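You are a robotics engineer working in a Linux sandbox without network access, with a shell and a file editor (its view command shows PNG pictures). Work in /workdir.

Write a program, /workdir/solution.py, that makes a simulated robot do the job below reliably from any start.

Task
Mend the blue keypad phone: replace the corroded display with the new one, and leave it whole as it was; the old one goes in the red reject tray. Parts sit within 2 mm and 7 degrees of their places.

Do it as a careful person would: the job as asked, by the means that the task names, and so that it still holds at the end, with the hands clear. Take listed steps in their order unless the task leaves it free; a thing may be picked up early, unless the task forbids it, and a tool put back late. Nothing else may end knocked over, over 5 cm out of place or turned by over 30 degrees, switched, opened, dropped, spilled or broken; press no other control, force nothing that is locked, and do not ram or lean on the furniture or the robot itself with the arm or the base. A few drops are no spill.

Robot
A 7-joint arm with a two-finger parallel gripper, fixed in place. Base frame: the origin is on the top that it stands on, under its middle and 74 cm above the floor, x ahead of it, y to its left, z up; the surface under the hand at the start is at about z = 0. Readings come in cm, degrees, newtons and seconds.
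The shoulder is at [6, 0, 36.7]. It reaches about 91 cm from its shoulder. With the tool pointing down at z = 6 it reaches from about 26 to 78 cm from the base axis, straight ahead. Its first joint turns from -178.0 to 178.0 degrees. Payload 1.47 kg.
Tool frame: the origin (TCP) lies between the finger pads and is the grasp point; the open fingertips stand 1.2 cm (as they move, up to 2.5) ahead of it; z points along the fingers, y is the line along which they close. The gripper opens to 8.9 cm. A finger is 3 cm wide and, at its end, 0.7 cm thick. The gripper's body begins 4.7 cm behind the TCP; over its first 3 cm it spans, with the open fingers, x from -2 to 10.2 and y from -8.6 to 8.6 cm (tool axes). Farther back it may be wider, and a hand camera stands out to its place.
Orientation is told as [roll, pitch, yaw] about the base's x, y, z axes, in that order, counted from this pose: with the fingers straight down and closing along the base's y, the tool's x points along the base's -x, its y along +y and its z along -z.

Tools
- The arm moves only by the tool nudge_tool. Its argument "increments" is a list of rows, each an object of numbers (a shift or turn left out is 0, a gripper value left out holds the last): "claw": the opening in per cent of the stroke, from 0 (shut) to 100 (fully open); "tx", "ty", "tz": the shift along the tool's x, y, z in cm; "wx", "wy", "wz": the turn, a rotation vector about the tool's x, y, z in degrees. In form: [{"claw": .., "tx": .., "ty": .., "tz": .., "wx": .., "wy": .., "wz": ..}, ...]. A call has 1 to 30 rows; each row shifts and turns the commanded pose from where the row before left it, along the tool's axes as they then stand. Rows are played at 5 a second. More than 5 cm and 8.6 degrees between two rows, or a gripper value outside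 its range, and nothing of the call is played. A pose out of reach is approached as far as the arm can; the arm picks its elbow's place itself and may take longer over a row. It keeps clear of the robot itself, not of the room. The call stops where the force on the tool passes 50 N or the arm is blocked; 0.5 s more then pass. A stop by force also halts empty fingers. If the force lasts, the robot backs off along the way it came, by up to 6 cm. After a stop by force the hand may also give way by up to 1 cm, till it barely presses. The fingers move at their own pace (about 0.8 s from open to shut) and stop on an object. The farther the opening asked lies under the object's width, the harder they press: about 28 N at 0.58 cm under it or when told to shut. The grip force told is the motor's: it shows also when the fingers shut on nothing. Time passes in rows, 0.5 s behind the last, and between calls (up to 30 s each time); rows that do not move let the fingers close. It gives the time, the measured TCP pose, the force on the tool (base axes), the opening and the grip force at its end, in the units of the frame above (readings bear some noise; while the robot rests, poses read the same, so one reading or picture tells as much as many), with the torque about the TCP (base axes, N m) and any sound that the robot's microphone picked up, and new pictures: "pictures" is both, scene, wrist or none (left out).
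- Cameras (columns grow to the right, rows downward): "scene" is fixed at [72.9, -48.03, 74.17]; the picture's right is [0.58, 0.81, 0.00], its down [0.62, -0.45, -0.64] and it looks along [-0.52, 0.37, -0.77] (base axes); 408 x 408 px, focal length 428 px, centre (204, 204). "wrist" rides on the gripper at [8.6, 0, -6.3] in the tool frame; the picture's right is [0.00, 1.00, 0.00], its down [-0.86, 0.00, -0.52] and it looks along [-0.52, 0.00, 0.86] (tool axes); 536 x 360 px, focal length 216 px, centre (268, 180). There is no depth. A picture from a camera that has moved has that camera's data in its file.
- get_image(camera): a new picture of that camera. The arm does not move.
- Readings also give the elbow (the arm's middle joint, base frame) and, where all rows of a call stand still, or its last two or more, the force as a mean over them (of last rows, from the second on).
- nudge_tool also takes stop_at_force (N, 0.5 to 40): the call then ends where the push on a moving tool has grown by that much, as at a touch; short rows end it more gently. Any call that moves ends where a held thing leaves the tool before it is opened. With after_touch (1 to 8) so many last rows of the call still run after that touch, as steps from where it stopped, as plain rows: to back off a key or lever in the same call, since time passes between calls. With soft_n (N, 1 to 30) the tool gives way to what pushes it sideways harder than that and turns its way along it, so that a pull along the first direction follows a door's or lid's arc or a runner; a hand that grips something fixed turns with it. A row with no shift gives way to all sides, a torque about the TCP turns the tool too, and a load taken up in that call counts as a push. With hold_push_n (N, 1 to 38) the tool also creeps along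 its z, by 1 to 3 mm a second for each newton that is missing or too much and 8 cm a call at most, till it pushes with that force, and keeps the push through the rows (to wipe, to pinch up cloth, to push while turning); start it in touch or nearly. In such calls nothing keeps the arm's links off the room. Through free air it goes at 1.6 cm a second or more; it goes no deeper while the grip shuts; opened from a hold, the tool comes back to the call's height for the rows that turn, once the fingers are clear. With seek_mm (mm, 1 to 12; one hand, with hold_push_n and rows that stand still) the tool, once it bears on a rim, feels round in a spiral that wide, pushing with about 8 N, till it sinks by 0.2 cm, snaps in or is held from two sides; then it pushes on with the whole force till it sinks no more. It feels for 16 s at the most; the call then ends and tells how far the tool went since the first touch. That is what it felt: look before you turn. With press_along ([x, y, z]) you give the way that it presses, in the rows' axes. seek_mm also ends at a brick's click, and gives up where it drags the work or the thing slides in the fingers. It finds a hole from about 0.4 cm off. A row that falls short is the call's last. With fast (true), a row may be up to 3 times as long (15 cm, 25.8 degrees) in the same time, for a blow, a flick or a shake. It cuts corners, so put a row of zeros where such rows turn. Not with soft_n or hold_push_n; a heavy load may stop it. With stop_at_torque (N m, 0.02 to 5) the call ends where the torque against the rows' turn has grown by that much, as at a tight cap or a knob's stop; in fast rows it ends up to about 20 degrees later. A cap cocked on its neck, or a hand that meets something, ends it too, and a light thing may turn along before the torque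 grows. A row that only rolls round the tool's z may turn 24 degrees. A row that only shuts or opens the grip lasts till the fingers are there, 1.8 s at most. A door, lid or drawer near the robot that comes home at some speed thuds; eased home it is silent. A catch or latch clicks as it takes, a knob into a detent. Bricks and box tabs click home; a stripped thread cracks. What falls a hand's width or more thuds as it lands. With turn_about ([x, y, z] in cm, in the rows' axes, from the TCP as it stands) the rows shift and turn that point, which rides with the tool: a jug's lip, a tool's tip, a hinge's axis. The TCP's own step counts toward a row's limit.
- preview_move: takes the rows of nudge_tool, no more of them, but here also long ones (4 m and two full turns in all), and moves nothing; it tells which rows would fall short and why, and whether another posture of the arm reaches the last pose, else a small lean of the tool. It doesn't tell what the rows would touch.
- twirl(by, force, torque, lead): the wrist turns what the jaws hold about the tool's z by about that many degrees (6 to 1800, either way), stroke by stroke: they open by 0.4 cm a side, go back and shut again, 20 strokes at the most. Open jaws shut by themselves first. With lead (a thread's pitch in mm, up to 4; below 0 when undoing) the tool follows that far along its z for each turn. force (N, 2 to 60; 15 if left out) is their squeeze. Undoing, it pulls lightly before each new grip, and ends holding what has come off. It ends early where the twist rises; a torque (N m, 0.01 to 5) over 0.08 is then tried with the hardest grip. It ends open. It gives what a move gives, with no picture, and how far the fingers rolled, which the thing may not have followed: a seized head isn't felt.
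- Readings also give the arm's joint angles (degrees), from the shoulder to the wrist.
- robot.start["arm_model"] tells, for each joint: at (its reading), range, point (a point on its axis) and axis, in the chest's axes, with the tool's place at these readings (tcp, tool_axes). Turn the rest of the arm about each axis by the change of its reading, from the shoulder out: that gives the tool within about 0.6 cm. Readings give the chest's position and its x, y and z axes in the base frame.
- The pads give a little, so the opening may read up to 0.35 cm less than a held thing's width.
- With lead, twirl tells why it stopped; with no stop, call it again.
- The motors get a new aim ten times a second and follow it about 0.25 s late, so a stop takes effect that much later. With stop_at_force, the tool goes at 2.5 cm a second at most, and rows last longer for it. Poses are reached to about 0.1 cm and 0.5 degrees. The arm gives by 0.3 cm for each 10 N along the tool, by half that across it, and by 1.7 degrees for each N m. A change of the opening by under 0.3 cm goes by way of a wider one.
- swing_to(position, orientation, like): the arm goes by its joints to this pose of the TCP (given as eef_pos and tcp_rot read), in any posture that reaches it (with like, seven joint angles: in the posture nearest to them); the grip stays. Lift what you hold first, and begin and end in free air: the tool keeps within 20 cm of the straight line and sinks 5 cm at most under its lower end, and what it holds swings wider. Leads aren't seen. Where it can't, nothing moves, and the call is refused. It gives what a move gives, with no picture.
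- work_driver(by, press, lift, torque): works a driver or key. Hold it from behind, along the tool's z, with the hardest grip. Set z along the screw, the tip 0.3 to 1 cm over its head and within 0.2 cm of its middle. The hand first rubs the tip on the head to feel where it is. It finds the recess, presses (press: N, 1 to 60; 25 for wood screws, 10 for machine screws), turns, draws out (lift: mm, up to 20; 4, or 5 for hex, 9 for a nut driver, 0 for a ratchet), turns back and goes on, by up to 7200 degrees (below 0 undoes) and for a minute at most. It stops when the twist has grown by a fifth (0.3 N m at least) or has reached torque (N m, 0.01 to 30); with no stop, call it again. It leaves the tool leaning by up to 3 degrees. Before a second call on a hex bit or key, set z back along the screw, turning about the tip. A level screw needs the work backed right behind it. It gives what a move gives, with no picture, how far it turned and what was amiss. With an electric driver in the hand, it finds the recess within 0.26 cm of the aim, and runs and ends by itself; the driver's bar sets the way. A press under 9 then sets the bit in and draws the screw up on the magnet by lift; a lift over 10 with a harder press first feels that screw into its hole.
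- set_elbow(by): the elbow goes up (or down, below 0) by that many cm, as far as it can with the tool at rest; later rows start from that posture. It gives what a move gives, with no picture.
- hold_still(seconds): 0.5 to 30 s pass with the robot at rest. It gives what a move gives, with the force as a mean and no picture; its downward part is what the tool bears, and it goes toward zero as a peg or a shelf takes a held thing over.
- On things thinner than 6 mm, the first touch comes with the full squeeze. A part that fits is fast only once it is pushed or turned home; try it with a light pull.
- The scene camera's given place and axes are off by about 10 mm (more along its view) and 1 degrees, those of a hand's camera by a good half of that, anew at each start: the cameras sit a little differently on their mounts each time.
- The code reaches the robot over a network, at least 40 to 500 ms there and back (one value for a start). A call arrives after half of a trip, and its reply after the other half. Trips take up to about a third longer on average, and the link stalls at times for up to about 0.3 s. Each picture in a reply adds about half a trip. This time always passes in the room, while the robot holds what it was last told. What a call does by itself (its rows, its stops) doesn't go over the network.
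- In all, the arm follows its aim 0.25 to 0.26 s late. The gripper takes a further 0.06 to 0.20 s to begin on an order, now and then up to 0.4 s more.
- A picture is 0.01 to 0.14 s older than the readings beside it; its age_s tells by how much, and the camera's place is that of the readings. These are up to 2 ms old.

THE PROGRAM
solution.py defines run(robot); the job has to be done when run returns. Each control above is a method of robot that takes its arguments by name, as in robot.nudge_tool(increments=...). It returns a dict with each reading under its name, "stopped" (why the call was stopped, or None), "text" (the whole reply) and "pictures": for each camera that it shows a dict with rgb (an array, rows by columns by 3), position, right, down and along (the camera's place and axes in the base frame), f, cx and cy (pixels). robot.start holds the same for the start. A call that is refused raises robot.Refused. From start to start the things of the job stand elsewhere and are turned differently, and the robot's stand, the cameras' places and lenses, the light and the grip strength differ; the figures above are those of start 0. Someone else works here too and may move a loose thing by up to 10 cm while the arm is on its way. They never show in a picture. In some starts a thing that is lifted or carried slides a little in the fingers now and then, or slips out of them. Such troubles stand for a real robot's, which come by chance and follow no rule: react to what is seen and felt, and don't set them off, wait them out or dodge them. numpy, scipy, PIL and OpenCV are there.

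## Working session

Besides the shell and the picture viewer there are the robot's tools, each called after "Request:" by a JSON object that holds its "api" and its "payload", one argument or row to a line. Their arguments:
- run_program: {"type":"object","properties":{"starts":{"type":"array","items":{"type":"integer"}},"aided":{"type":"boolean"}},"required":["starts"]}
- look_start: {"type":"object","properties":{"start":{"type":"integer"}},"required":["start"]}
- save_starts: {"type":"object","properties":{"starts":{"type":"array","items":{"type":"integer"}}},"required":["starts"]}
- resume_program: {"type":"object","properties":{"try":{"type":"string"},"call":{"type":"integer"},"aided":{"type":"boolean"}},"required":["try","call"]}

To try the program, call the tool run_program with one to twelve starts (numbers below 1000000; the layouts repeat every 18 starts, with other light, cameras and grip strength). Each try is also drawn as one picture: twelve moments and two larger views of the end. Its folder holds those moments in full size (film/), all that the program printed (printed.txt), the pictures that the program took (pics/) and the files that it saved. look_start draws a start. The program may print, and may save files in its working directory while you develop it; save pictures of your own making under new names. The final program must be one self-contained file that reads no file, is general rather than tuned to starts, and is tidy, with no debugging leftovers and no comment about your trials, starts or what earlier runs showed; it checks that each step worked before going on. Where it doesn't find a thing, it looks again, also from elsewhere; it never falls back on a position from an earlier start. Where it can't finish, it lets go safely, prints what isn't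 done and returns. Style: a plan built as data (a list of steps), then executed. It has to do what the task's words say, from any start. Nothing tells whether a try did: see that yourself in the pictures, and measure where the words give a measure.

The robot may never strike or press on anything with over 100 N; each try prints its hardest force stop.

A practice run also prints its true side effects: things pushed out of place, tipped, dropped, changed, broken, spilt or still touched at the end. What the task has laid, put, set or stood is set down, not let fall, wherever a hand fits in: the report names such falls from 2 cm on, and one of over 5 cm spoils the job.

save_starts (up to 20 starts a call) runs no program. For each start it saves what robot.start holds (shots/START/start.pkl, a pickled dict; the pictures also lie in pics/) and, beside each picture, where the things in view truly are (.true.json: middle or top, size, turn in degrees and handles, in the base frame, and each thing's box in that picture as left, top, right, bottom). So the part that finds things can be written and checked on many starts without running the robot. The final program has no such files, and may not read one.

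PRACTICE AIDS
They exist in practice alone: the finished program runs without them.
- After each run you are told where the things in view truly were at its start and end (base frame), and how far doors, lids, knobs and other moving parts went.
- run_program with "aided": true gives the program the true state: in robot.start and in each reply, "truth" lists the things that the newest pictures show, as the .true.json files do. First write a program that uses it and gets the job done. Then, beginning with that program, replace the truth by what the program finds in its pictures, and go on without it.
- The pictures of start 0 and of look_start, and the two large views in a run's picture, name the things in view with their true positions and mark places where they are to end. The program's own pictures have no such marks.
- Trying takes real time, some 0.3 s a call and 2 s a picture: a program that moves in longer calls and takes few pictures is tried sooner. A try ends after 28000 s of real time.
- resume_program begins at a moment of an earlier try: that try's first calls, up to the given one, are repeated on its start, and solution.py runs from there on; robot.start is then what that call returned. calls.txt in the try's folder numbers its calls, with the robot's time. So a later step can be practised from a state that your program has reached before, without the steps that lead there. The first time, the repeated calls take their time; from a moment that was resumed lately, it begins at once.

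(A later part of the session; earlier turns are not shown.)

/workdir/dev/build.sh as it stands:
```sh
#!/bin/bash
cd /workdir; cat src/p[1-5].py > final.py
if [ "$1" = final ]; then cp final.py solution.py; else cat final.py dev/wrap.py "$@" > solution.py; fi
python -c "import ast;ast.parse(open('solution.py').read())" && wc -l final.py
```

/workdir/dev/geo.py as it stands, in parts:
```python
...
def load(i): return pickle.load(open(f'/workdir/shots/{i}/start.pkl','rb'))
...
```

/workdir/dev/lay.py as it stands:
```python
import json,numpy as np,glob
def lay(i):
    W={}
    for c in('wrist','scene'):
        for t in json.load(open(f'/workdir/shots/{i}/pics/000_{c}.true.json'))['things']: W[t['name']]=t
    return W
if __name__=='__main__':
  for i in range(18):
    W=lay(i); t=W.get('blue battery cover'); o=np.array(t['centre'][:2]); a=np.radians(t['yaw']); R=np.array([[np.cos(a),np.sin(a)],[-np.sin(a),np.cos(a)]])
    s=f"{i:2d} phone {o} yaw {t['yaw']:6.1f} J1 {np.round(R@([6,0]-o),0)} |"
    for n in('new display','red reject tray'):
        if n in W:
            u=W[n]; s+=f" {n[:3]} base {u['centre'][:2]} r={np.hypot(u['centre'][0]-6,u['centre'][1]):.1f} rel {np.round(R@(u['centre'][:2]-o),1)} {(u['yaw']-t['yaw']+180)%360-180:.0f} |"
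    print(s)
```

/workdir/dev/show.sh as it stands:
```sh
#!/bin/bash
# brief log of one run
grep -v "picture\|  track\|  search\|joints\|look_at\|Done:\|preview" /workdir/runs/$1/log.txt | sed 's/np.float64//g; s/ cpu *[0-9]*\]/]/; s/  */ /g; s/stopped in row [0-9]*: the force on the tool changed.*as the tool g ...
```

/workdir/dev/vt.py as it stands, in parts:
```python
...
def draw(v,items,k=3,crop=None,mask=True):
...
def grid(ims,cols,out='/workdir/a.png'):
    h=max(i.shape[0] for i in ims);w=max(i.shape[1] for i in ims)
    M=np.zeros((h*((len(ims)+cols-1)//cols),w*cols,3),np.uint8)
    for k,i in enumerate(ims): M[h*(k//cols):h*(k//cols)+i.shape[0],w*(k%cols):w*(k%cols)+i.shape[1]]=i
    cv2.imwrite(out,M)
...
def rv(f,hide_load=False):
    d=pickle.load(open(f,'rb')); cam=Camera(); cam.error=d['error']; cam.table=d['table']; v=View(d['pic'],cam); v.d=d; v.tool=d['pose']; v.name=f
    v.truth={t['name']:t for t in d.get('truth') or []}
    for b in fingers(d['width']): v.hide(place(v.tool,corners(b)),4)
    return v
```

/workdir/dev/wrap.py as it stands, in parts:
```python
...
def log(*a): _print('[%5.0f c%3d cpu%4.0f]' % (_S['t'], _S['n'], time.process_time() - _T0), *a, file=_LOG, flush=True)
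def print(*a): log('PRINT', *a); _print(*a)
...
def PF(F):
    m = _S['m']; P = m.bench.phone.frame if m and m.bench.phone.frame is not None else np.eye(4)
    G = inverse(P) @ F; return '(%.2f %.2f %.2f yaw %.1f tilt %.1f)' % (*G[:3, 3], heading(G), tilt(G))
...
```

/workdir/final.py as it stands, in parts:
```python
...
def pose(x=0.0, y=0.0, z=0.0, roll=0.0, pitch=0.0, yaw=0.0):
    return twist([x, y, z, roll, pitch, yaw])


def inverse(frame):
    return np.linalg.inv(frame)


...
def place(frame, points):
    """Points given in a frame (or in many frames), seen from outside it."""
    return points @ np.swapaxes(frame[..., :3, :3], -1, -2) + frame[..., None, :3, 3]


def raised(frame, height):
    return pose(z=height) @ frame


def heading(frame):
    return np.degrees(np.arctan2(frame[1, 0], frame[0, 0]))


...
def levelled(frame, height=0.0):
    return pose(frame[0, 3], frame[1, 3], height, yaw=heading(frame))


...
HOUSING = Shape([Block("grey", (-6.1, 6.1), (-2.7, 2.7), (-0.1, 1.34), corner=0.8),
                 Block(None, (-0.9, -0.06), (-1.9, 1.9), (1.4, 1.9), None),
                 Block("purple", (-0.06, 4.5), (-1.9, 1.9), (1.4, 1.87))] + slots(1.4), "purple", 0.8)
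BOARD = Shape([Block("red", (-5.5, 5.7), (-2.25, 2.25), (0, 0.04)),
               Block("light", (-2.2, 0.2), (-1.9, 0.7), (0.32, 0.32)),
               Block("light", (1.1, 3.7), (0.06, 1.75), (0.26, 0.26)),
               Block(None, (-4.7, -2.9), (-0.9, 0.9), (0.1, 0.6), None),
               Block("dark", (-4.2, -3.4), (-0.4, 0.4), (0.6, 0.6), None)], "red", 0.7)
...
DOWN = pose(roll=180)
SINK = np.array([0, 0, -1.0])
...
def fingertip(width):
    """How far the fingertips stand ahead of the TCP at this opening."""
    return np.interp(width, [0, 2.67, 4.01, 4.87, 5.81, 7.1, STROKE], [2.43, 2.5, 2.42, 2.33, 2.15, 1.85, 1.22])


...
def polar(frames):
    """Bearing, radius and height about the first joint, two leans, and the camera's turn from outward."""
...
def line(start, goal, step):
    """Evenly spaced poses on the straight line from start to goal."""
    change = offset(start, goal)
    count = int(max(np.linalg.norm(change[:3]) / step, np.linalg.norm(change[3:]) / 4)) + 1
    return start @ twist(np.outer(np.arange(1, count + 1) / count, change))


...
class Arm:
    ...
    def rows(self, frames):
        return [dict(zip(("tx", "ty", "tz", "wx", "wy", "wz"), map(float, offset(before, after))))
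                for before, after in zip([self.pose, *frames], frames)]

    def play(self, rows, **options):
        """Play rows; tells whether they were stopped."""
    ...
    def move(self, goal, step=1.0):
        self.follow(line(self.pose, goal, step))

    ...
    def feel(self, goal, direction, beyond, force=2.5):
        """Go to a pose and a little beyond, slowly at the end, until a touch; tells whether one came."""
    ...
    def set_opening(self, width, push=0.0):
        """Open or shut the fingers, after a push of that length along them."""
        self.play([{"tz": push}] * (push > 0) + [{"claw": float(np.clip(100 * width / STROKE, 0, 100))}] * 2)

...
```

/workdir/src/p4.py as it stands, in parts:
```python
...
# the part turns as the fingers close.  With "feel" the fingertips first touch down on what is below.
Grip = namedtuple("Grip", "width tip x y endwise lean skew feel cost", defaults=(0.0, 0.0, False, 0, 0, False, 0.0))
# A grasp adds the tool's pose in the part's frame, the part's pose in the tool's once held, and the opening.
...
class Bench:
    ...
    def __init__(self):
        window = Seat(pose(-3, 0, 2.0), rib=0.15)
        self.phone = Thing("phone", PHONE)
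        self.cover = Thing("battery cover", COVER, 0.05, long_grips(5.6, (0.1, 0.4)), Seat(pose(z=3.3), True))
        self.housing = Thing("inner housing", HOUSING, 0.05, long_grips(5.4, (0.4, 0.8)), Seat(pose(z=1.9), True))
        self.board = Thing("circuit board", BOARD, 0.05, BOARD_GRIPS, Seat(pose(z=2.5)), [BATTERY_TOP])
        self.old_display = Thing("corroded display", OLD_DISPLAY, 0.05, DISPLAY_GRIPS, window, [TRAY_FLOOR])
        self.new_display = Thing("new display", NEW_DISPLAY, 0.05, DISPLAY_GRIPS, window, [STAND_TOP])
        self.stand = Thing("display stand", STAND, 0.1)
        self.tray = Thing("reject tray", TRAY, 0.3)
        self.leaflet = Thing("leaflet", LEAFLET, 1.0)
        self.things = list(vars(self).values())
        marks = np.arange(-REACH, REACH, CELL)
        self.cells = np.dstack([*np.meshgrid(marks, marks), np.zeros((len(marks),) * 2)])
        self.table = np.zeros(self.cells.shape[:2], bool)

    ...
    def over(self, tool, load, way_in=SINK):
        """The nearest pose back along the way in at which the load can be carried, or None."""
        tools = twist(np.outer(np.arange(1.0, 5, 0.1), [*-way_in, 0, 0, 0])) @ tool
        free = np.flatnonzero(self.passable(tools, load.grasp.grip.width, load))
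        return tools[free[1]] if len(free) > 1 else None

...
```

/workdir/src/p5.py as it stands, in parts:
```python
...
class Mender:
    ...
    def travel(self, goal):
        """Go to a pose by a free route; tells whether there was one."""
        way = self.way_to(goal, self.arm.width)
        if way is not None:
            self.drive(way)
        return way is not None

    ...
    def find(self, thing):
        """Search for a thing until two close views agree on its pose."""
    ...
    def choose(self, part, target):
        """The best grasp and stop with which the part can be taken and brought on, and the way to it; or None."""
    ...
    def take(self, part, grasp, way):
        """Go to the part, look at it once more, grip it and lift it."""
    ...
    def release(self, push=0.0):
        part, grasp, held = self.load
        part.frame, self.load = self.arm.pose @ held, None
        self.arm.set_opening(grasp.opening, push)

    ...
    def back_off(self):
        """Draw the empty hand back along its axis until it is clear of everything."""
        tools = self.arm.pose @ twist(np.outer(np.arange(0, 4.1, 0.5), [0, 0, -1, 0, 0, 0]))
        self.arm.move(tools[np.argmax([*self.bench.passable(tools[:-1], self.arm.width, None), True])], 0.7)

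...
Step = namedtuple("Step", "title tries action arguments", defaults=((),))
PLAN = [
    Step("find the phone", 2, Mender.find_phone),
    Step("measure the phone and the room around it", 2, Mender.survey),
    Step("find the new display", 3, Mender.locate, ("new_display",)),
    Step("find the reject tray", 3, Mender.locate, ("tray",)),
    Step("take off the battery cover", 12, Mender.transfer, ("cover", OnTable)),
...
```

```bash
cd /workdir && for s in 0 11 16; do echo == $s; dev/show.sh 050_start$s 200 | grep -v "swing\|ELBOW\|reach_in" | awk '/DROPPED board/{f=1} /RECOVERED/{if(f)print;f=0} f' | grep "noted\|shove e\|DROP\|RECOV\|EVENT\|choose.*((\|Trying.*[^d].$\|opening\|feel" | sed 's/circuit board//; s/ 0.0, False,//' | cut -c1-150; done | head -170
```

```text
== 0
[ 332 c200] PRINT DROPPED board (-1.3, -4.5, 2.6, -6)
[ 340 c206] noted  (-1.61 -5.64 0.68 yaw 7.2 tilt 14.7) TRUE (-1.51 -5.64 0.00 yaw 6.7 tilt 13)
[ 346 c207] choose  OnBattery ((2.6, 0.12, -1.0, -0.6, False, 0, 0, True, 3.5), 3.1, 'psi 40', 'OnBattery')
[ 350 c211] noted  (-1.61 -5.61 0.67 yaw 7.3 tilt 14.4) TRUE (-1.51 -5.64 0.00 yaw 6.7 tilt 13)
[ 355 c213] feel True F 2.5 miss [-0.08 0.04 -0.04] None
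[ 357 c214] opening 2.0 2.59
[ 369 c220] feel True F 2.5 miss [0.06 0.02 0.11] (-38.26 -13.81 2.11 yaw -69.4 tilt 0.2)
[ 372 c223] noted  (-38.26 -13.82 2.00 yaw -69.0 tilt 0.0) TRUE (-38.16 -13.91 2.00 yaw -69.3 tilt 0)
[ 372 c223] PRINT RECOVERED
[ 398 c241] PRINT DROPPED board (0.7, -2.5, 2.6, 7)
[ 408 c248] noted  (0.66 -4.34 1.26 yaw 4.4 tilt 29.2) TRUE (0.80 -4.35 0.00 yaw 3.7 tilt 29)
[ 430 c257] feel False F 2.5 miss [ 0.03 -0.05 -0.04] None
[ 437 c259] shove ended at (2.69 -4.95 8.19 yaw -175.6 tilt 0.1)
[ 454 c272] noted  (-4.46 -7.37 0.00 yaw 0.7 tilt 0.0) TRUE (-4.32 -7.32 0.00 yaw 0.7 tilt 0)
[ 460 c273] choose  OnBattery ((2.6, 0.12, -1.0, -0.6, False, 0, 0, True, 2.5), 3.6, 'psi 38', 'OnBattery')
[ 464 c277] noted  (-4.47 -7.38 0.00 yaw 0.7 tilt 0.0) TRUE (-4.32 -7.32 0.00 yaw 0.7 tilt 0)
[ 468 c279] feel True F 2.5 miss [ 0.03 0.02 -0.03] None
[ 470 c280] opening 2.0 2.63
[ 476 c283] EVENT stopped in row 5: the held thing left the tool []
[ 478 c285] PRINT Trying again: the part slipped out of the fingers.
[ 487 c292] noted  (-7.51 -10.04 0.00 yaw -8.6 tilt 0.0) TRUE (-7.43 -10.00 0.00 yaw -9.3 tilt 0)
[ 492 c293] choose  OnBattery ((2.6, 0.12, -1.0, -0.6, False, 0, 0, True, 2.5), 3.6, 'psi 37', 'OnBattery')
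[ 494 c296] noted  (-7.52 -10.06 0.00 yaw -8.7 tilt 0.0) TRUE (-7.43 -10.00 0.00 yaw -9.3 tilt 0)
[ 499 c298] feel True F 2.5 miss [ 0.07 0.12 -0.02] None
[ 501 c299] opening 2.0 2.6
[ 512 c305] feel True F 2.5 miss [-0.04 -0.1 0.09] (-38.35 -13.94 2.09 yaw -69.3 tilt 0.2)
[ 515 c308] noted  (-38.30 -13.95 2.00 yaw -69.3 tilt 0.0) TRUE (-38.26 -14.01 2.00 yaw -69.3 tilt 0)
[ 515 c308] PRINT RECOVERED
[ 538 c323] PRINT DROPPED board (-0.6, -4.3, 2.6, -2)
[ 545 c329] noted  (-0.65 -5.86 0.61 yaw 0.2 tilt 16.2) TRUE (-0.51 -5.84 0.00 yaw -0.3 tilt 14)
[ 561 c335] feel True F 2.5 miss [-0.02 0.01 0.04] None
[ 567 c338] shove ended at (3.03 -5.00 8.34 yaw -89.7 tilt 0.4)
[ 578 c346] noted  (-2.81 -8.18 0.40 yaw 10.9 tilt 4.4) TRUE (-2.72 -8.13 0.00 yaw 10.7 tilt 4)
[ 584 c347] choose  OnBattery ((2.6, 0.12, -1.0, -0.6, False, 0, 0, True, 2.5), 3.6, 'psi 49', 'OnBattery')
[ 588 c351] noted  (-2.82 -8.16 0.38 yaw 11.0 tilt 4.2) TRUE (-2.72 -8.13 0.00 yaw 10.7 tilt 4)
[ 593 c353] feel True F 2.5 miss [ 0.03 -0.07 0.02] None
[ 606 c362] noted  (-2.78 -8.23 0.00 yaw 10.7 tilt 0.0) TRUE (-2.62 -8.23 0.00 yaw 10.7 tilt 0)
[ 612 c363] choose  OnBattery ((2.6, 0.12, -1.0, -0.6, False, 0, 0, True, 2.5), 3.6, 'psi -132', 'OnBattery')
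[ 618 c368] noted  (-2.79 -8.25 0.00 yaw 10.7 tilt 0.0) TRUE (-2.62 -8.23 0.00 yaw 10.7 tilt 0)
[ 623 c370] feel True F 2.5 miss [ 0.02 -0.05 -0.03] None
[ 625 c371] opening 2.0 2.6
[ 635 c377] EVENT stopped in row 3: the held thing left the tool []
[ 638 c379] PRINT Trying again: the part slipped out of the fingers.
[ 648 c387] noted  (-37.51 -13.57 2.00 yaw 111.6 tilt 0.0) TRUE (-37.56 -13.42 2.00 yaw 111.7 tilt 0)
[ 648 c387] PRINT RECOVERED
[ 688 c408] PRINT DROPPED board (-5.9, -3.6, 2.6, 2)
[ 701 c417] noted  (-5.97 -5.16 0.90 yaw -1.8 tilt 24.5) TRUE (-5.91 -5.21 0.00 yaw -2.3 tilt 24)
[ 717 c423] feel False F 2.5 miss [ 0.04 -0.07 0.06] None
[ 724 c425] shove ended at (-8.40 -7.13 8.67 yaw -91.9 tilt 0.2)
[ 734 c433] noted  (-5.97 -5.93 0.55 yaw 1.4 tilt 15.1) TRUE (-5.81 -5.91 0.00 yaw 0.7 tilt 14)
[ 750 c438] feel False F 2.5 miss [0.1 0.13 0.08] None
[ 756 c440] shove ended at (-8.14 -5.96 8.37 yaw 1.4 tilt 0.2)
[ 764 c447] noted  (-5.79 -7.21 0.46 yaw 8.2 tilt 10.2) TRUE (-5.62 -7.21 0.00 yaw 7.7 tilt 9)
[ 770 c448] choose  OnBattery ((2.6, 0.12, -1.0, -0.6, False, 0, 0, True, 2.5), 3.6, 'psi 48', 'OnBattery')
[ 774 c452] noted  (-5.77 -7.18 0.49 yaw 8.2 tilt 9.9) TRUE (-5.62 -7.21 0.00 yaw 7.7 tilt 9)
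[ 779 c454] feel True F 2.5 miss [-0. 0.03 -0.09] None
[ 781 c455] opening 2.0 2.62
[ 785 c457] EVENT stopped in row 5: the held thing left the tool []
[ 787 c459] PRINT Trying again: the part slipped out of the fingers.
[ 796 c465] noted  (-5.77 -7.39 0.44 yaw 7.5 tilt 10.0) TRUE (-5.62 -7.41 0.00 yaw 7.7 tilt 8)
[ 802 c466] choose  OnBattery ((2.6, 0.12, -1.0, -0.6, False, 0, 0, True, 2.5), 3.6, 'psi 47', 'OnBattery')
[ 807 c470] noted  (-5.76 -7.39 0.45 yaw 7.5 tilt 9.7) TRUE (-5.62 -7.41 0.00 yaw 7.7 tilt 8)
[ 811 c472] feel True F 2.5 miss [ 0.03 0.02 -0.07] None
[ 813 c473] opening 2.0 2.62
[ 820 c476] EVENT stopped in row 7: the held thing left the tool []
[ 822 c478] PRINT Trying again: the part slipped out of the fingers.
[ 834 c487] noted  (-12.98 -13.43 0.00 yaw -11.2 tilt 0.0) TRUE (-12.86 -13.47 0.00 yaw -11.3 tilt 0)
[ 839 c488] choose  OnBattery ((2.6, 0.12, -1.0, -0.6, False, 0, 0, True, 3.5), 3.1, 'psi 47', 'OnBattery')
[ 841 c491] noted  (-12.98 -13.44 0.00 yaw -11.0 tilt 0.0) TRUE (-12.86 -13.47 0.00 yaw -11.3 tilt 0)
[ 846 c493] feel True F 2.5 miss [ 0.04 -0.06 0.01] None
[ 848 c494] EVENT stopped in row 2: the held thing left the tool []
[ 850 c495] PRINT Trying again: the part slipped out of the fingers.
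[ 859 c502] noted  (-13.00 -14.28 0.00 yaw -10.0 tilt 0.0) TRUE (-12.86 -14.27 0.00 yaw -10.3 tilt 0)
[ 864 c503] choose  OnBattery ((2.6, 0.12, -1.0, -0.6, False, 0, 0, True, 2.5), 3.6, 'psi 49', 'OnBattery')
[ 867 c506] noted  (-13.02 -14.28 0.00 yaw -10.1 tilt 0.0) TRUE (-12.86 -14.27 0.00 yaw -10.3 tilt 0)
[ 871 c508] feel True F 2.5 miss [-0.02 -0.02 -0.02] None
[ 873 c509] opening 2.0 2.61
[ 879 c512] EVENT stopped in row 7: the held thing left the tool []
[ 882 c514] PRINT Trying again: the part slipped out of the fingers.
[ 896 c524] noted  (-23.32 -16.50 0.00 yaw -34.9 tilt 0.0) TRUE (-23.27 -16.51 0.00 yaw -35.3 tilt 0)
[ 901 c525] choose  OnBattery ((2.6, 0.12, -1.0, -0.6, False, 0, 0, True, 2.5), 3.6, 'psi 46', 'OnBattery')
[ 904 c528] noted  (-23.33 -16.51 0.00 yaw -35.0 tilt 0.0) TRUE (-23.27 -16.51 0.00 yaw -35.3 tilt 0)
[ 909 c530] feel True F 2.5 miss [ 0.06 0. -0.02] None
[ 911 c531] opening 2.0 2.62
[ 919 c535] feel True F 2.5 miss [ 0.01 -0.04 0.05] (-38.31 -13.87 2.05 yaw -69.3 tilt 0.1)
[ 922 c538] noted  (-38.36 -13.89 2.00 yaw -68.9 tilt 0.0) TRUE (-38.26 -13.91 2.00 yaw -69.3 tilt 0)
[ 922 c538] PRINT RECOVERED
[ 945 c553] PRINT DROPPED board (1.3, -4.2, 2.6, 8)
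[ 953 c559] noted  (1.33 -4.26 1.42 yaw 8.4 tilt 28.8) TRUE (1.40 -4.26 0.00 yaw 7.7 tilt 29)
[ 958 c560] choose  OnBattery ((2.6, 0.12, -1.0, -0.6, False, 0, 0, True, 3.5), 3.1, 'psi 35', 'OnBattery')
[ 962 c563] noted  (1.31 -4.25 1.38 yaw 8.6 tilt 29.3) TRUE (1.40 -4.26 0.00 yaw 7.7 tilt 29)
[ 966 c565] feel True F 2.5 miss [ 0.09 -0.01 -0.05] None
[ 980 c575] noted  (1.55 -4.79 1.10 yaw 1.4 tilt 28.0) TRUE (1.70 -4.86 0.00 yaw 1.7 tilt 28)
[ 1000 c583] feel False F 2.5 miss [-0.09 0.09 0.04] None
[ 1006 c585] shove ended at (3.03 -4.66 8.42 yaw -178.8 tilt 0.3)
[ 1025 c598] noted  (-4.02 -6.74 0.49 yaw 4.1 tilt 11.9) TRUE (-3.91 -6.72 0.00 yaw 3.7 tilt 10)
[ 1031 c599] choose  OnBattery ((2.6, 0.12, -1.0, -0.6, False, 0, 0, True, 3.5), 3.1, 'psi 41', 'OnBattery')
[ 1035 c603] noted  (-4.02 -6.76 0.50 yaw 4.1 tilt 11.6) TRUE (-3.91 -6.72 0.00 yaw 3.7 tilt 10)
[ 1039 c605] feel True F 2.5 miss [ 0. -0.12 0.38] None
[ 1048 c612] noted  (-4.02 -6.73 0.50 yaw 4.1 tilt 11.9) TRUE (-3.91 -6.72 0.00 yaw 3.7 tilt 10)
[ 1053 c613] choose  OnBattery ((2.6, 0.12, -1.0, -0.6, False, 0, 0, True, 3.5), 3.1, 'psi -139', 'OnBattery')
[ 1060 c618] noted  (-4.04 -6.78 0.53 yaw 4.1 tilt 11.4) TRUE (-3.91 -6.72 0.00 yaw 3.7 tilt 10)
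[ 1064 c620] feel True F 2.5 miss [ 0.07 -0.11 0.34] None
[ 1079 c630] noted  (-4.03 -6.71 0.49 yaw 3.7 tilt 12.2) TRUE (-3.91 -6.72 0.00 yaw 3.7 tilt 10)
[ 1093 c635] feel False F 2.5 miss [0.07 0.01 0.08] None
[ 1100 c637] shove ended at (-8.31 -9.40 8.30 yaw 4.1 tilt 0.1)
[ 1109 c644] noted  (-3.88 -7.04 0.47 yaw 5.7 tilt 11.2) TRUE (-3.82 -7.02 0.00 yaw 5.7 tilt 9)
[ 1115 c645] choose  OnBattery ((2.6, 0.12, -1.0, -0.6, False, 0, 0, True, 3.5), 3.1, 'psi 43', 'OnBattery')
[ 1120 c649] noted  (-3.86 -7.05 0.49 yaw 5.7 tilt 10.7) TRUE (-3.82 -7.02 0.00 yaw 5.7 tilt 9)
[ 1123 c651] feel True F 2.5 miss [-0.05 -0.07 0.38] None
[ 1134 c659] noted  (-3.88 -7.06 0.47 yaw 5.7 tilt 11.0) TRUE (-3.82 -7.02 0.00 yaw 5.7 tilt 9)
[ 1140 c660] choose  OnBattery ((2.6, 0.12, -1.0, -0.6, False, 0, 0, True, 2.5), 3.6, 'psi -137', 'OnBattery')
[ 1145 c664] noted  (-3.89 -7.05 0.49 yaw 5.7 tilt 10.7) TRUE (-3.82 -7.02 0.00 yaw 5.7 tilt 9)
[ 1148 c666] feel True F 2.5 miss [ 0.03 -0.2 0.36] None
[ 1163 c676] noted  (-3.90 -7.06 0.50 yaw 5.6 tilt 11.1) TRUE (-3.82 -7.02 0.00 yaw 5.7 tilt 9)
[ 1168 c677] choose  OnBattery ((2.6, 0.12, -1.0, -0.6, False, 0, 0, True, 2.5), 3.6, 'psi 43', 'OnBattery')
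[ 1173 c681] noted  (-3.86 -7.06 0.48 yaw 5.7 tilt 10.6) TRUE (-3.82 -7.02 0.00 yaw 5.7 tilt 9)
[ 1177 c683] feel True F 2.5 miss [-0.02 -0.02 0.38] None
[ 1187 c690] noted  (-3.89 -7.04 0.47 yaw 5.7 tilt 10.9) TRUE (-3.82 -7.02 0.00 yaw 5.7 tilt 9)
[ 1192 c691] choose  OnBattery ((2.6, 0.12, -1.0, -0.6, False, 0, 0, True, 2.5), 3.6, 'psi -137', 'OnBattery')
[ 1198 c696] noted  (-3.89 -7.01 0.48 yaw 5.6 tilt 10.6) TRUE (-3.82 -7.02 0.00 yaw 5.7 tilt 9)
[ 1202 c698] feel True F 2.5 miss [-0.01 -0.06 0.36] None
[ 1217 c708] noted  (-3.90 -7.04 0.45 yaw 5.7 tilt 11.2) TRUE (-3.82 -7.02 0.00 yaw 5.7 tilt 9)
[ 1237 c715] feel False F 2.5 miss [0.08 0.03 0.07] None
[ 1242 c717] shove ended at (-7.32 -8.23 7.58 yaw 95.6 tilt 0.2)
== 11
[ 302 c185] PRINT DROPPED board (-8.8, -4.2, 2.6, -4)
[ 309 c191] noted  (-8.81 -6.82 0.50 yaw 13.6 tilt 9.2) TRUE (-8.71 -6.91 0.00 yaw 14.2 tilt 9)
[ 314 c192] choose  OnBattery ((2.6, 0.12, -1.0, -0.6, False, 0, 0, True, 2.5), 3.6, 'psi 22', 'OnBattery')
[ 318 c195] noted  (-8.78 -6.81 0.54 yaw 13.7 tilt 9.1) TRUE (-8.71 -6.91 0.00 yaw 14.2 tilt 9)
[ 322 c197] feel True F 2.5 miss [ 0.03 -0.03 -0.05] None
[ 324 c198] opening 2.0 2.61
[ 332 c202] feel True F 2.5 miss [0.08 0.03 0.1 ] (1.91 -11.99 2.10 yaw -0.7 tilt 0.1)
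[ 335 c205] noted  (1.90 -11.88 2.00 yaw -1.0 tilt 0.0) TRUE (2.01 -11.97 2.00 yaw -0.8 tilt 0)
[ 335 c205] PRINT RECOVERED
[ 352 c218] PRINT DROPPED board (7.8, -2.5, 2.6, 4)
[ 359 c224] noted  (9.01 -5.22 0.67 yaw 17.3 tilt 17.5) TRUE (9.09 -5.35 0.00 yaw 17.2 tilt 17)
[ 375 c229] feel False F 2.5 miss [-0.04 -0.12 0.03] None
[ 380 c231] shove ended at (4.97 -6.54 7.55 yaw 17.4 tilt 0.1)
[ 387 c238] noted  (12.06 -5.48 0.45 yaw 15.6 tilt 12.7) TRUE (12.19 -5.54 0.00 yaw 16.2 tilt 12)
[ 404 c244] feel False F 2.5 miss [ 0.12 -0.03 0. ] None
[ 410 c246] shove ended at (10.51 -5.93 7.64 yaw 15.8 tilt 0.1)
[ 424 c257] noted  (16.77 -4.55 0.00 yaw 13.9 tilt 0.0) TRUE (16.88 -4.62 0.00 yaw 14.2 tilt 0)
[ 439 c263] feel False F 2.5 miss [-0.05 -0.02 0. ] None
[ 446 c265] shove ended at (15.02 -5.02 7.58 yaw 13.9 tilt 0.1)
[ 459 c276] noted  (21.22 -3.44 0.00 yaw 15.8 tilt 0.0) TRUE (21.28 -3.50 0.00 yaw 16.2 tilt 0)
[ 464 c277] choose  OnBattery ((2.6, 0.12, -1.0, -0.6, False, 0, 0, True, 2.5), 3.6, 'psi 16', 'OnBattery')
[ 467 c280] noted  (21.26 -3.40 0.00 yaw 15.7 tilt 0.0) TRUE (21.28 -3.50 0.00 yaw 16.2 tilt 0)
[ 472 c282] feel True F 2.5 miss [ 0.14 -0.01 -0.04] None
[ 474 c283] opening 2.0 2.6
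[ 483 c288] feel True F 2.5 miss [0.11 0.03 0.09] (1.95 -11.98 2.09 yaw -0.7 tilt 0.2)
[ 486 c291] noted  (2.02 -11.72 2.00 yaw -1.1 tilt 0.0) TRUE (2.11 -11.77 2.00 yaw -0.8 tilt 0)
[ 486 c291] PRINT RECOVERED
[ 504 c304] PRINT DROPPED board (5.7, -4.1, 2.6, 12)
[ 511 c310] noted  (5.82 -5.40 0.71 yaw -0.8 tilt 17.6) TRUE (5.89 -5.56 0.00 yaw -0.8 tilt 17)
[ 527 c315] feel False F 2.5 miss [0.13 0.04 0.01] None
[ 534 c317] shove ended at (4.16 -6.13 7.55 yaw -0.8 tilt 0.1)
[ 546 c328] noted  (11.33 -6.54 0.43 yaw 3.1 tilt 12.1) TRUE (11.39 -6.64 0.00 yaw 3.2 tilt 11)
[ 554 c331] shove ended at (-4.11 -5.69 32.06 yaw -2.7 tilt 0.5)
[ 564 c339] noted  (11.32 -6.55 0.47 yaw 3.0 tilt 11.9) TRUE (11.39 -6.64 0.00 yaw 3.2 tilt 11)
[ 582 c346] feel False F 2.5 miss [-0.04 0.05 0.01] None
[ 587 c348] shove ended at (15.48 -6.22 7.50 yaw 3.2 tilt 0.0)
[ 595 c355] noted  (8.29 -6.82 0.38 yaw 2.2 tilt 11.6) TRUE (8.39 -6.95 0.00 yaw 2.2 tilt 11)
[ 602 c357] shove ended at (-4.03 -6.02 31.95 yaw -3.7 tilt 0.2)
[ 611 c365] noted  (8.31 -6.85 0.43 yaw 2.3 tilt 11.4) TRUE (8.39 -6.95 0.00 yaw 2.2 tilt 11)
[ 619 c368] shove ended at (-4.00 -6.04 32.06 yaw -3.5 tilt 0.4)
[ 629 c376] noted  (8.29 -6.83 0.42 yaw 2.3 tilt 11.9) TRUE (8.39 -6.95 0.00 yaw 2.2 tilt 11)
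[ 637 c379] shove ended at (-4.04 -6.10 31.96 yaw -3.3 tilt 0.2)
[ 647 c387] noted  (8.30 -6.84 0.47 yaw 2.2 tilt 11.8) TRUE (8.39 -6.95 0.00 yaw 2.2 tilt 11)
```

```bash
cd /workdir && for s in 16; do echo == $s; dev/show.sh 050_start$s 200 | grep -v "swing\|ELBOW\|reach_in" | awk '/DROPPED board/{f=1} /RECOVERED/{if(f)print;f=0} f' | grep "noted\|shove e\|DROP\|RECOV\|EVENT\|choose.*((\|Trying.*[^d].$\|opening\|feel" | sed 's/circuit board//; s/ 0.0, False,//' | cut -c1-150; done | head -30; dev/show.sh 050_start4 200 | grep -v "swing\|ELBOW\|reach_in" | awk '/DROPPED housing .0.6/{f=1} f' | head -20; cd dev; cat > /tmp/v.py <<'EOF'
from vt import *
ims=[]
for r,n,sh,name in (('050_start0',603,BOARD,'circuit board'),('050_start11',339,BOARD,'circuit board'),('050_start4',118,HOUSING,'inner housing'),('050_start4',130,HOUSING,'inner housing')):
    f=[x for x in sorted(glob.glob(f'/workdir/runs/{r}/*.pkl')) if int(x[-7:-4])>=n][0]; v=rv(f)
    ims.append(draw(v,[],k=1.5 if 0 else 2,mask=False,crop=(70,0,470,330)))
grid(ims,2)
EOF
PYTHONPATH=. python /tmp/v.py
```

```text
== 16
[ 303 c183] PRINT DROPPED board (6.9, -2.8, 2.6, 10)
[ 309 c189] noted  (7.10 -5.83 0.60 yaw 8.3 tilt 12.0) TRUE (7.29 -5.77 0.00 yaw 8.2 tilt 12)
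[ 323 c194] feel False F 2.5 miss [ 0.13 0.06 -0.04] None
[ 328 c196] shove ended at (3.01 -6.45 7.49 yaw 8.3 tilt 0.1)
[ 336 c203] noted  (10.04 -6.59 0.44 yaw 2.4 tilt 11.9) TRUE (10.20 -6.55 0.00 yaw 3.2 tilt 12)
[ 355 c210] feel False F 2.5 miss [-0.05 0.01 -0.03] None
[ 361 c212] shove ended at (8.93 -6.62 7.63 yaw 92.4 tilt 0.0)
[ 378 c225] noted  (14.45 -7.13 0.00 yaw 1.4 tilt 0.0) TRUE (14.60 -7.04 0.00 yaw 1.2 tilt 0)
[ 395 c232] feel False F 2.5 miss [-0.04 -0.06 0.17] None
[ 400 c234] shove ended at (18.67 -7.94 7.64 yaw 1.3 tilt 0.2)
[ 411 c242] noted  (14.46 -7.13 0.00 yaw 1.3 tilt 0.0) TRUE (14.60 -7.04 0.00 yaw 1.2 tilt 0)
[ 428 c249] feel False F 2.5 miss [0.09 0.08 0.11] None
[ 433 c251] shove ended at (18.74 -7.89 7.62 yaw 1.4 tilt 0.2)
[ 442 c259] noted  (14.45 -7.12 0.00 yaw 1.4 tilt 0.0) TRUE (14.60 -7.04 0.00 yaw 1.2 tilt 0)
[ 458 c266] feel False F 2.5 miss [ 0.03 0.03 -0.01] None
[ 463 c268] shove ended at (18.75 -7.93 7.48 yaw 1.3 tilt 0.1)
[ 471 c275] noted  (13.39 -7.17 0.00 yaw 0.8 tilt 0.0) TRUE (13.60 -7.14 0.00 yaw 1.2 tilt 0)
[ 486 c281] feel False F 2.5 miss [-0.05 0.04 0.02] None
[ 491 c283] shove ended at (17.51 -7.97 7.65 yaw 0.5 tilt 0.3)
[ 500 c291] noted  (13.38 -7.13 0.00 yaw 0.7 tilt 0.0) TRUE (13.50 -7.14 0.00 yaw 1.2 tilt 0)
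[ 517 c298] feel False F 2.5 miss [0. 0.03 0.14] None
[ 522 c300] shove ended at (17.53 -7.92 7.70 yaw 0.6 tilt 0.3)
[ 532 c308] noted  (13.40 -7.14 0.00 yaw 0.6 tilt 0.0) TRUE (13.50 -7.14 0.00 yaw 1.2 tilt 0)
[ 550 c315] feel False F 2.5 miss [ 0.12 -0.01 0.02] None
[ 555 c317] shove ended at (17.79 -7.99 7.51 yaw 0.5 tilt 0.2)
[ 564 c324] noted  (13.21 -7.16 0.00 yaw 0.8 tilt 0.0) TRUE (13.40 -7.14 0.00 yaw 1.2 tilt 0)
[ 582 c330] feel False F 2.5 miss [-0.04 -0.06 0.05] None
[ 587 c332] shove ended at (16.70 -7.13 7.65 yaw -89.3 tilt 0.2)
[ 598 c340] noted  (10.48 -7.15 0.00 yaw 1.8 tilt 0.0) TRUE (10.60 -7.15 0.00 yaw 2.2 tilt 0)
[ 238 c132] PRINT DROPPED housing (0.6, -4.5, 3.0, -9)
[ 246 c138] noted inner housing (1.28 -8.79 -0.68 yaw -79.8 tilt 18.9) TRUE (0.11 -5.82 0.00 yaw -5.2 tilt 15)
[ 246 c138] choose inner housing OnTable None
[ 253 c140] choose inner housing OnTable None
[ 253 c140] shove (1.28 -8.79 -0.68 yaw -79.8 tilt 18.9) []
[ 253 c140] shove ended at (-11.92 -7.78 32.17 yaw 175.6 tilt 0.0)
[ 254 c141] PRINT Trying again: there is no way to take hold of the inner housing.
[ 450 c254] PRINT Trying again: the inner housing was not found.
[ 682 c387] PRINT Trying again: the inner housing was not found.
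[ 914 c516] PRINT FAILED the inner housing was not found
[ 915 c517] PRINT Stopped: the inner housing was not found.
[ 915 c517] PRINT Not done: drops housing; drops board.
[ 915 c517] ENDTraceback (most recent call last):
  File "/tmp/v.py", line 1, in <module>
    from vt import *
  File "/workdir/dev/vt.py", line 2, in <module>
    for f in ("p1","p2","p3","p4","p5"): exec(open(f'/workdir/src/{f}.py').read())
                                         ~~~~^^^^^^^^^^^^^^^^^^^^^^^^^^^^^^^^^^^^^
  File "<string>", line 10, in <module>
ModuleNotFoundError: No module named 'cv2'
```

View /workdir/a.png

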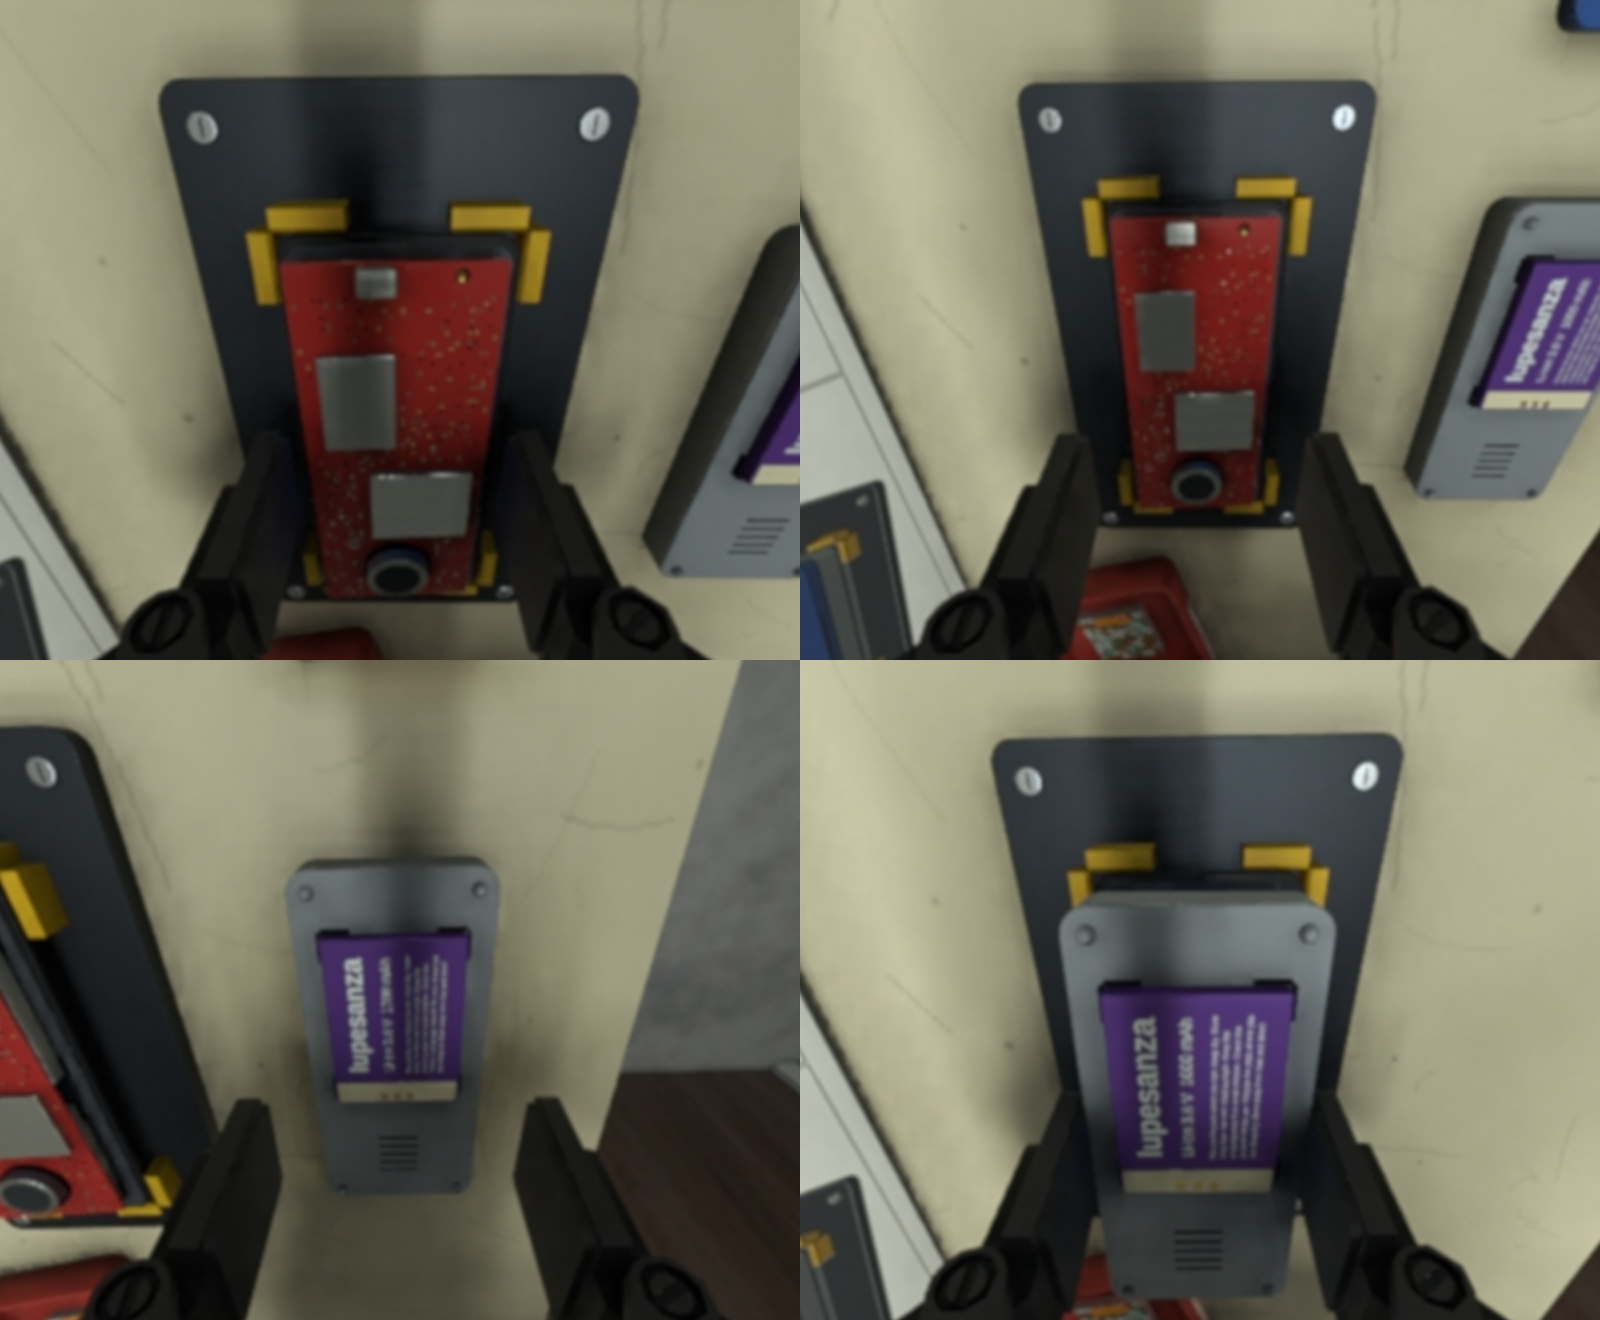

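```bash
cd /workdir/dev; cp /tmp/v.py v1.py; python v1.py
```

```text
(no output)
```

View /workdir/a.png

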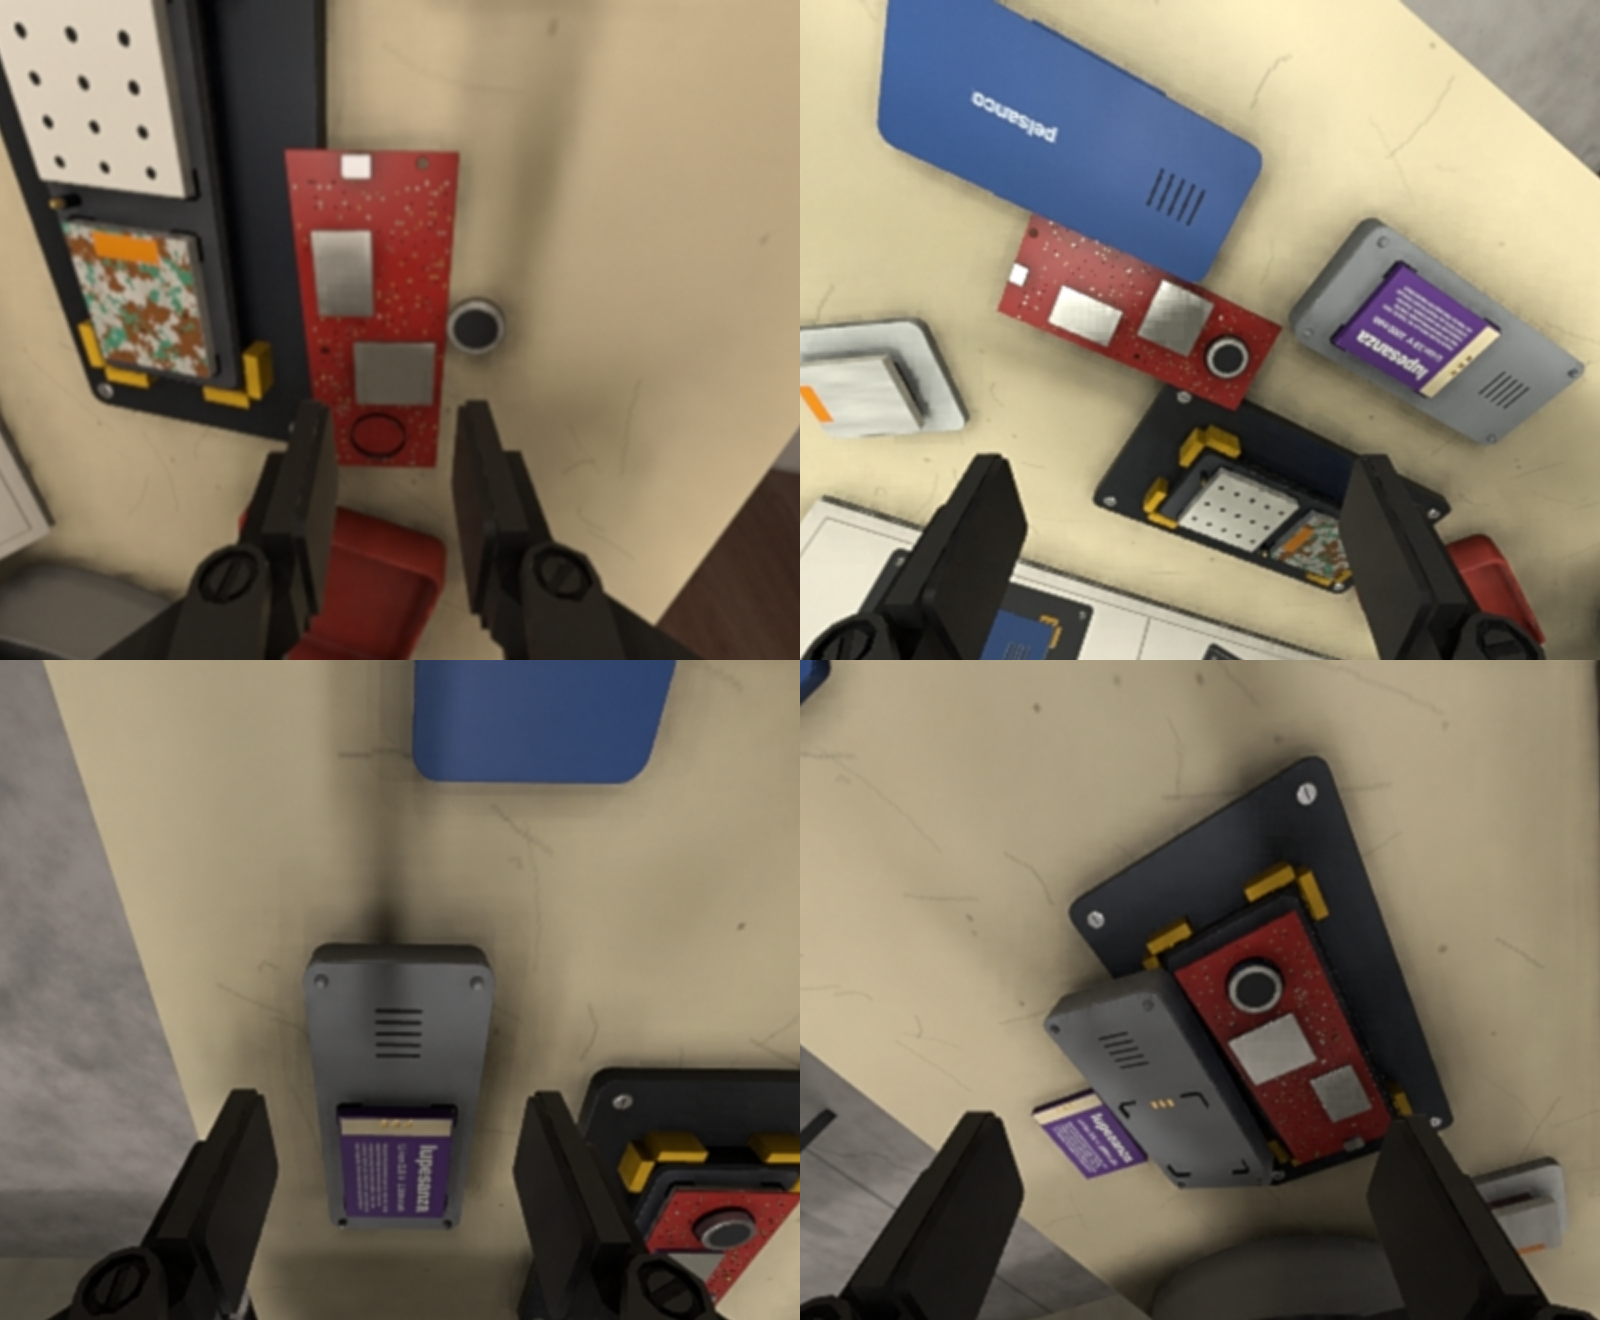

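```bash
cd /workdir/dev; cat > drag.py <<'EOF'
def _dragtest(m, name, direction, length, force, spot=(0, 0)):
    part, arm = getattr(m.bench, name), m.arm
    m.find(part)
    before = part.frame
    top = place(part.frame, np.array([[*spot, {'cover': .7, 'housing': 1.9, 'board': .3}[name]]]))[0]
    tool = min((pose(*top[:2], top[2] + fingertip(0), yaw=heading(part.frame) + s) @ DOWN for s in (0, 180)), key=lambda t: abs(polar(t)[5]))
    assert m.travel(raised(tool, 5)); arm.set_opening(0)
    arm.feel(raised(tool, .5), SINK, 1.2)
    v = (m.bench.phone.frame @ pose(yaw=direction))[:3, 0] * length
    arm.play(arm.rows(line(arm.pose, pose(*v) @ arm.pose, .4)), hold_push_n=force)
    log('hand ended', PF(arm.pose))
    arm.move(raised(arm.pose, 5), .7)
    m.find(part)
    print('DRAG', name, direction, length, force, PF(before), '->', PF(part.frame))
def _dropat(m, name, spot):
    part = getattr(m.bench, name)
    class Here(Target):
        def goals(s): return (m.bench.phone.frame @ pose(spot[0], spot[1], spot[2], yaw=spot[3]))[None]
    if not (part.sure or part.seated): m.find(part)
    grasp, way, stop = m.choose(part, Here(m.bench, part))
    m.take(part, grasp, way)
    m.travel(m.bench.over(Here(m.bench, part).goals()[0] @ inverse(m.load.held), m.load))
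    m.release(); part.frame, part.sure = levelled(part.frame), False; m.back_off()
S = lambda f, *a: Step('t', 2, f, a)
PLAN[4:] = [S(_dropat, 'cover', (-1.3, -3.0, 4, 1)), S(_dragtest, 'cover', -90, 4, 3), S(_dragtest, 'cover', -45, 4, 3), S(_dragtest, 'cover', -90, 3, 3), PLAN[4], PLAN[5],
            S(_dropat, 'board', (0, -3.0, 2.6, 0)), S(_dragtest, 'board', 0, 5, 3, (0, 0)), S(_dragtest, 'board', 180, 5, 3, (-1, -.6)), S(_dragtest, 'board', -90, 2, 3, (-1, -.6))]
EOF
cd ..; dev/build.sh dev/drag.py
```

```text
1640 final.py
```

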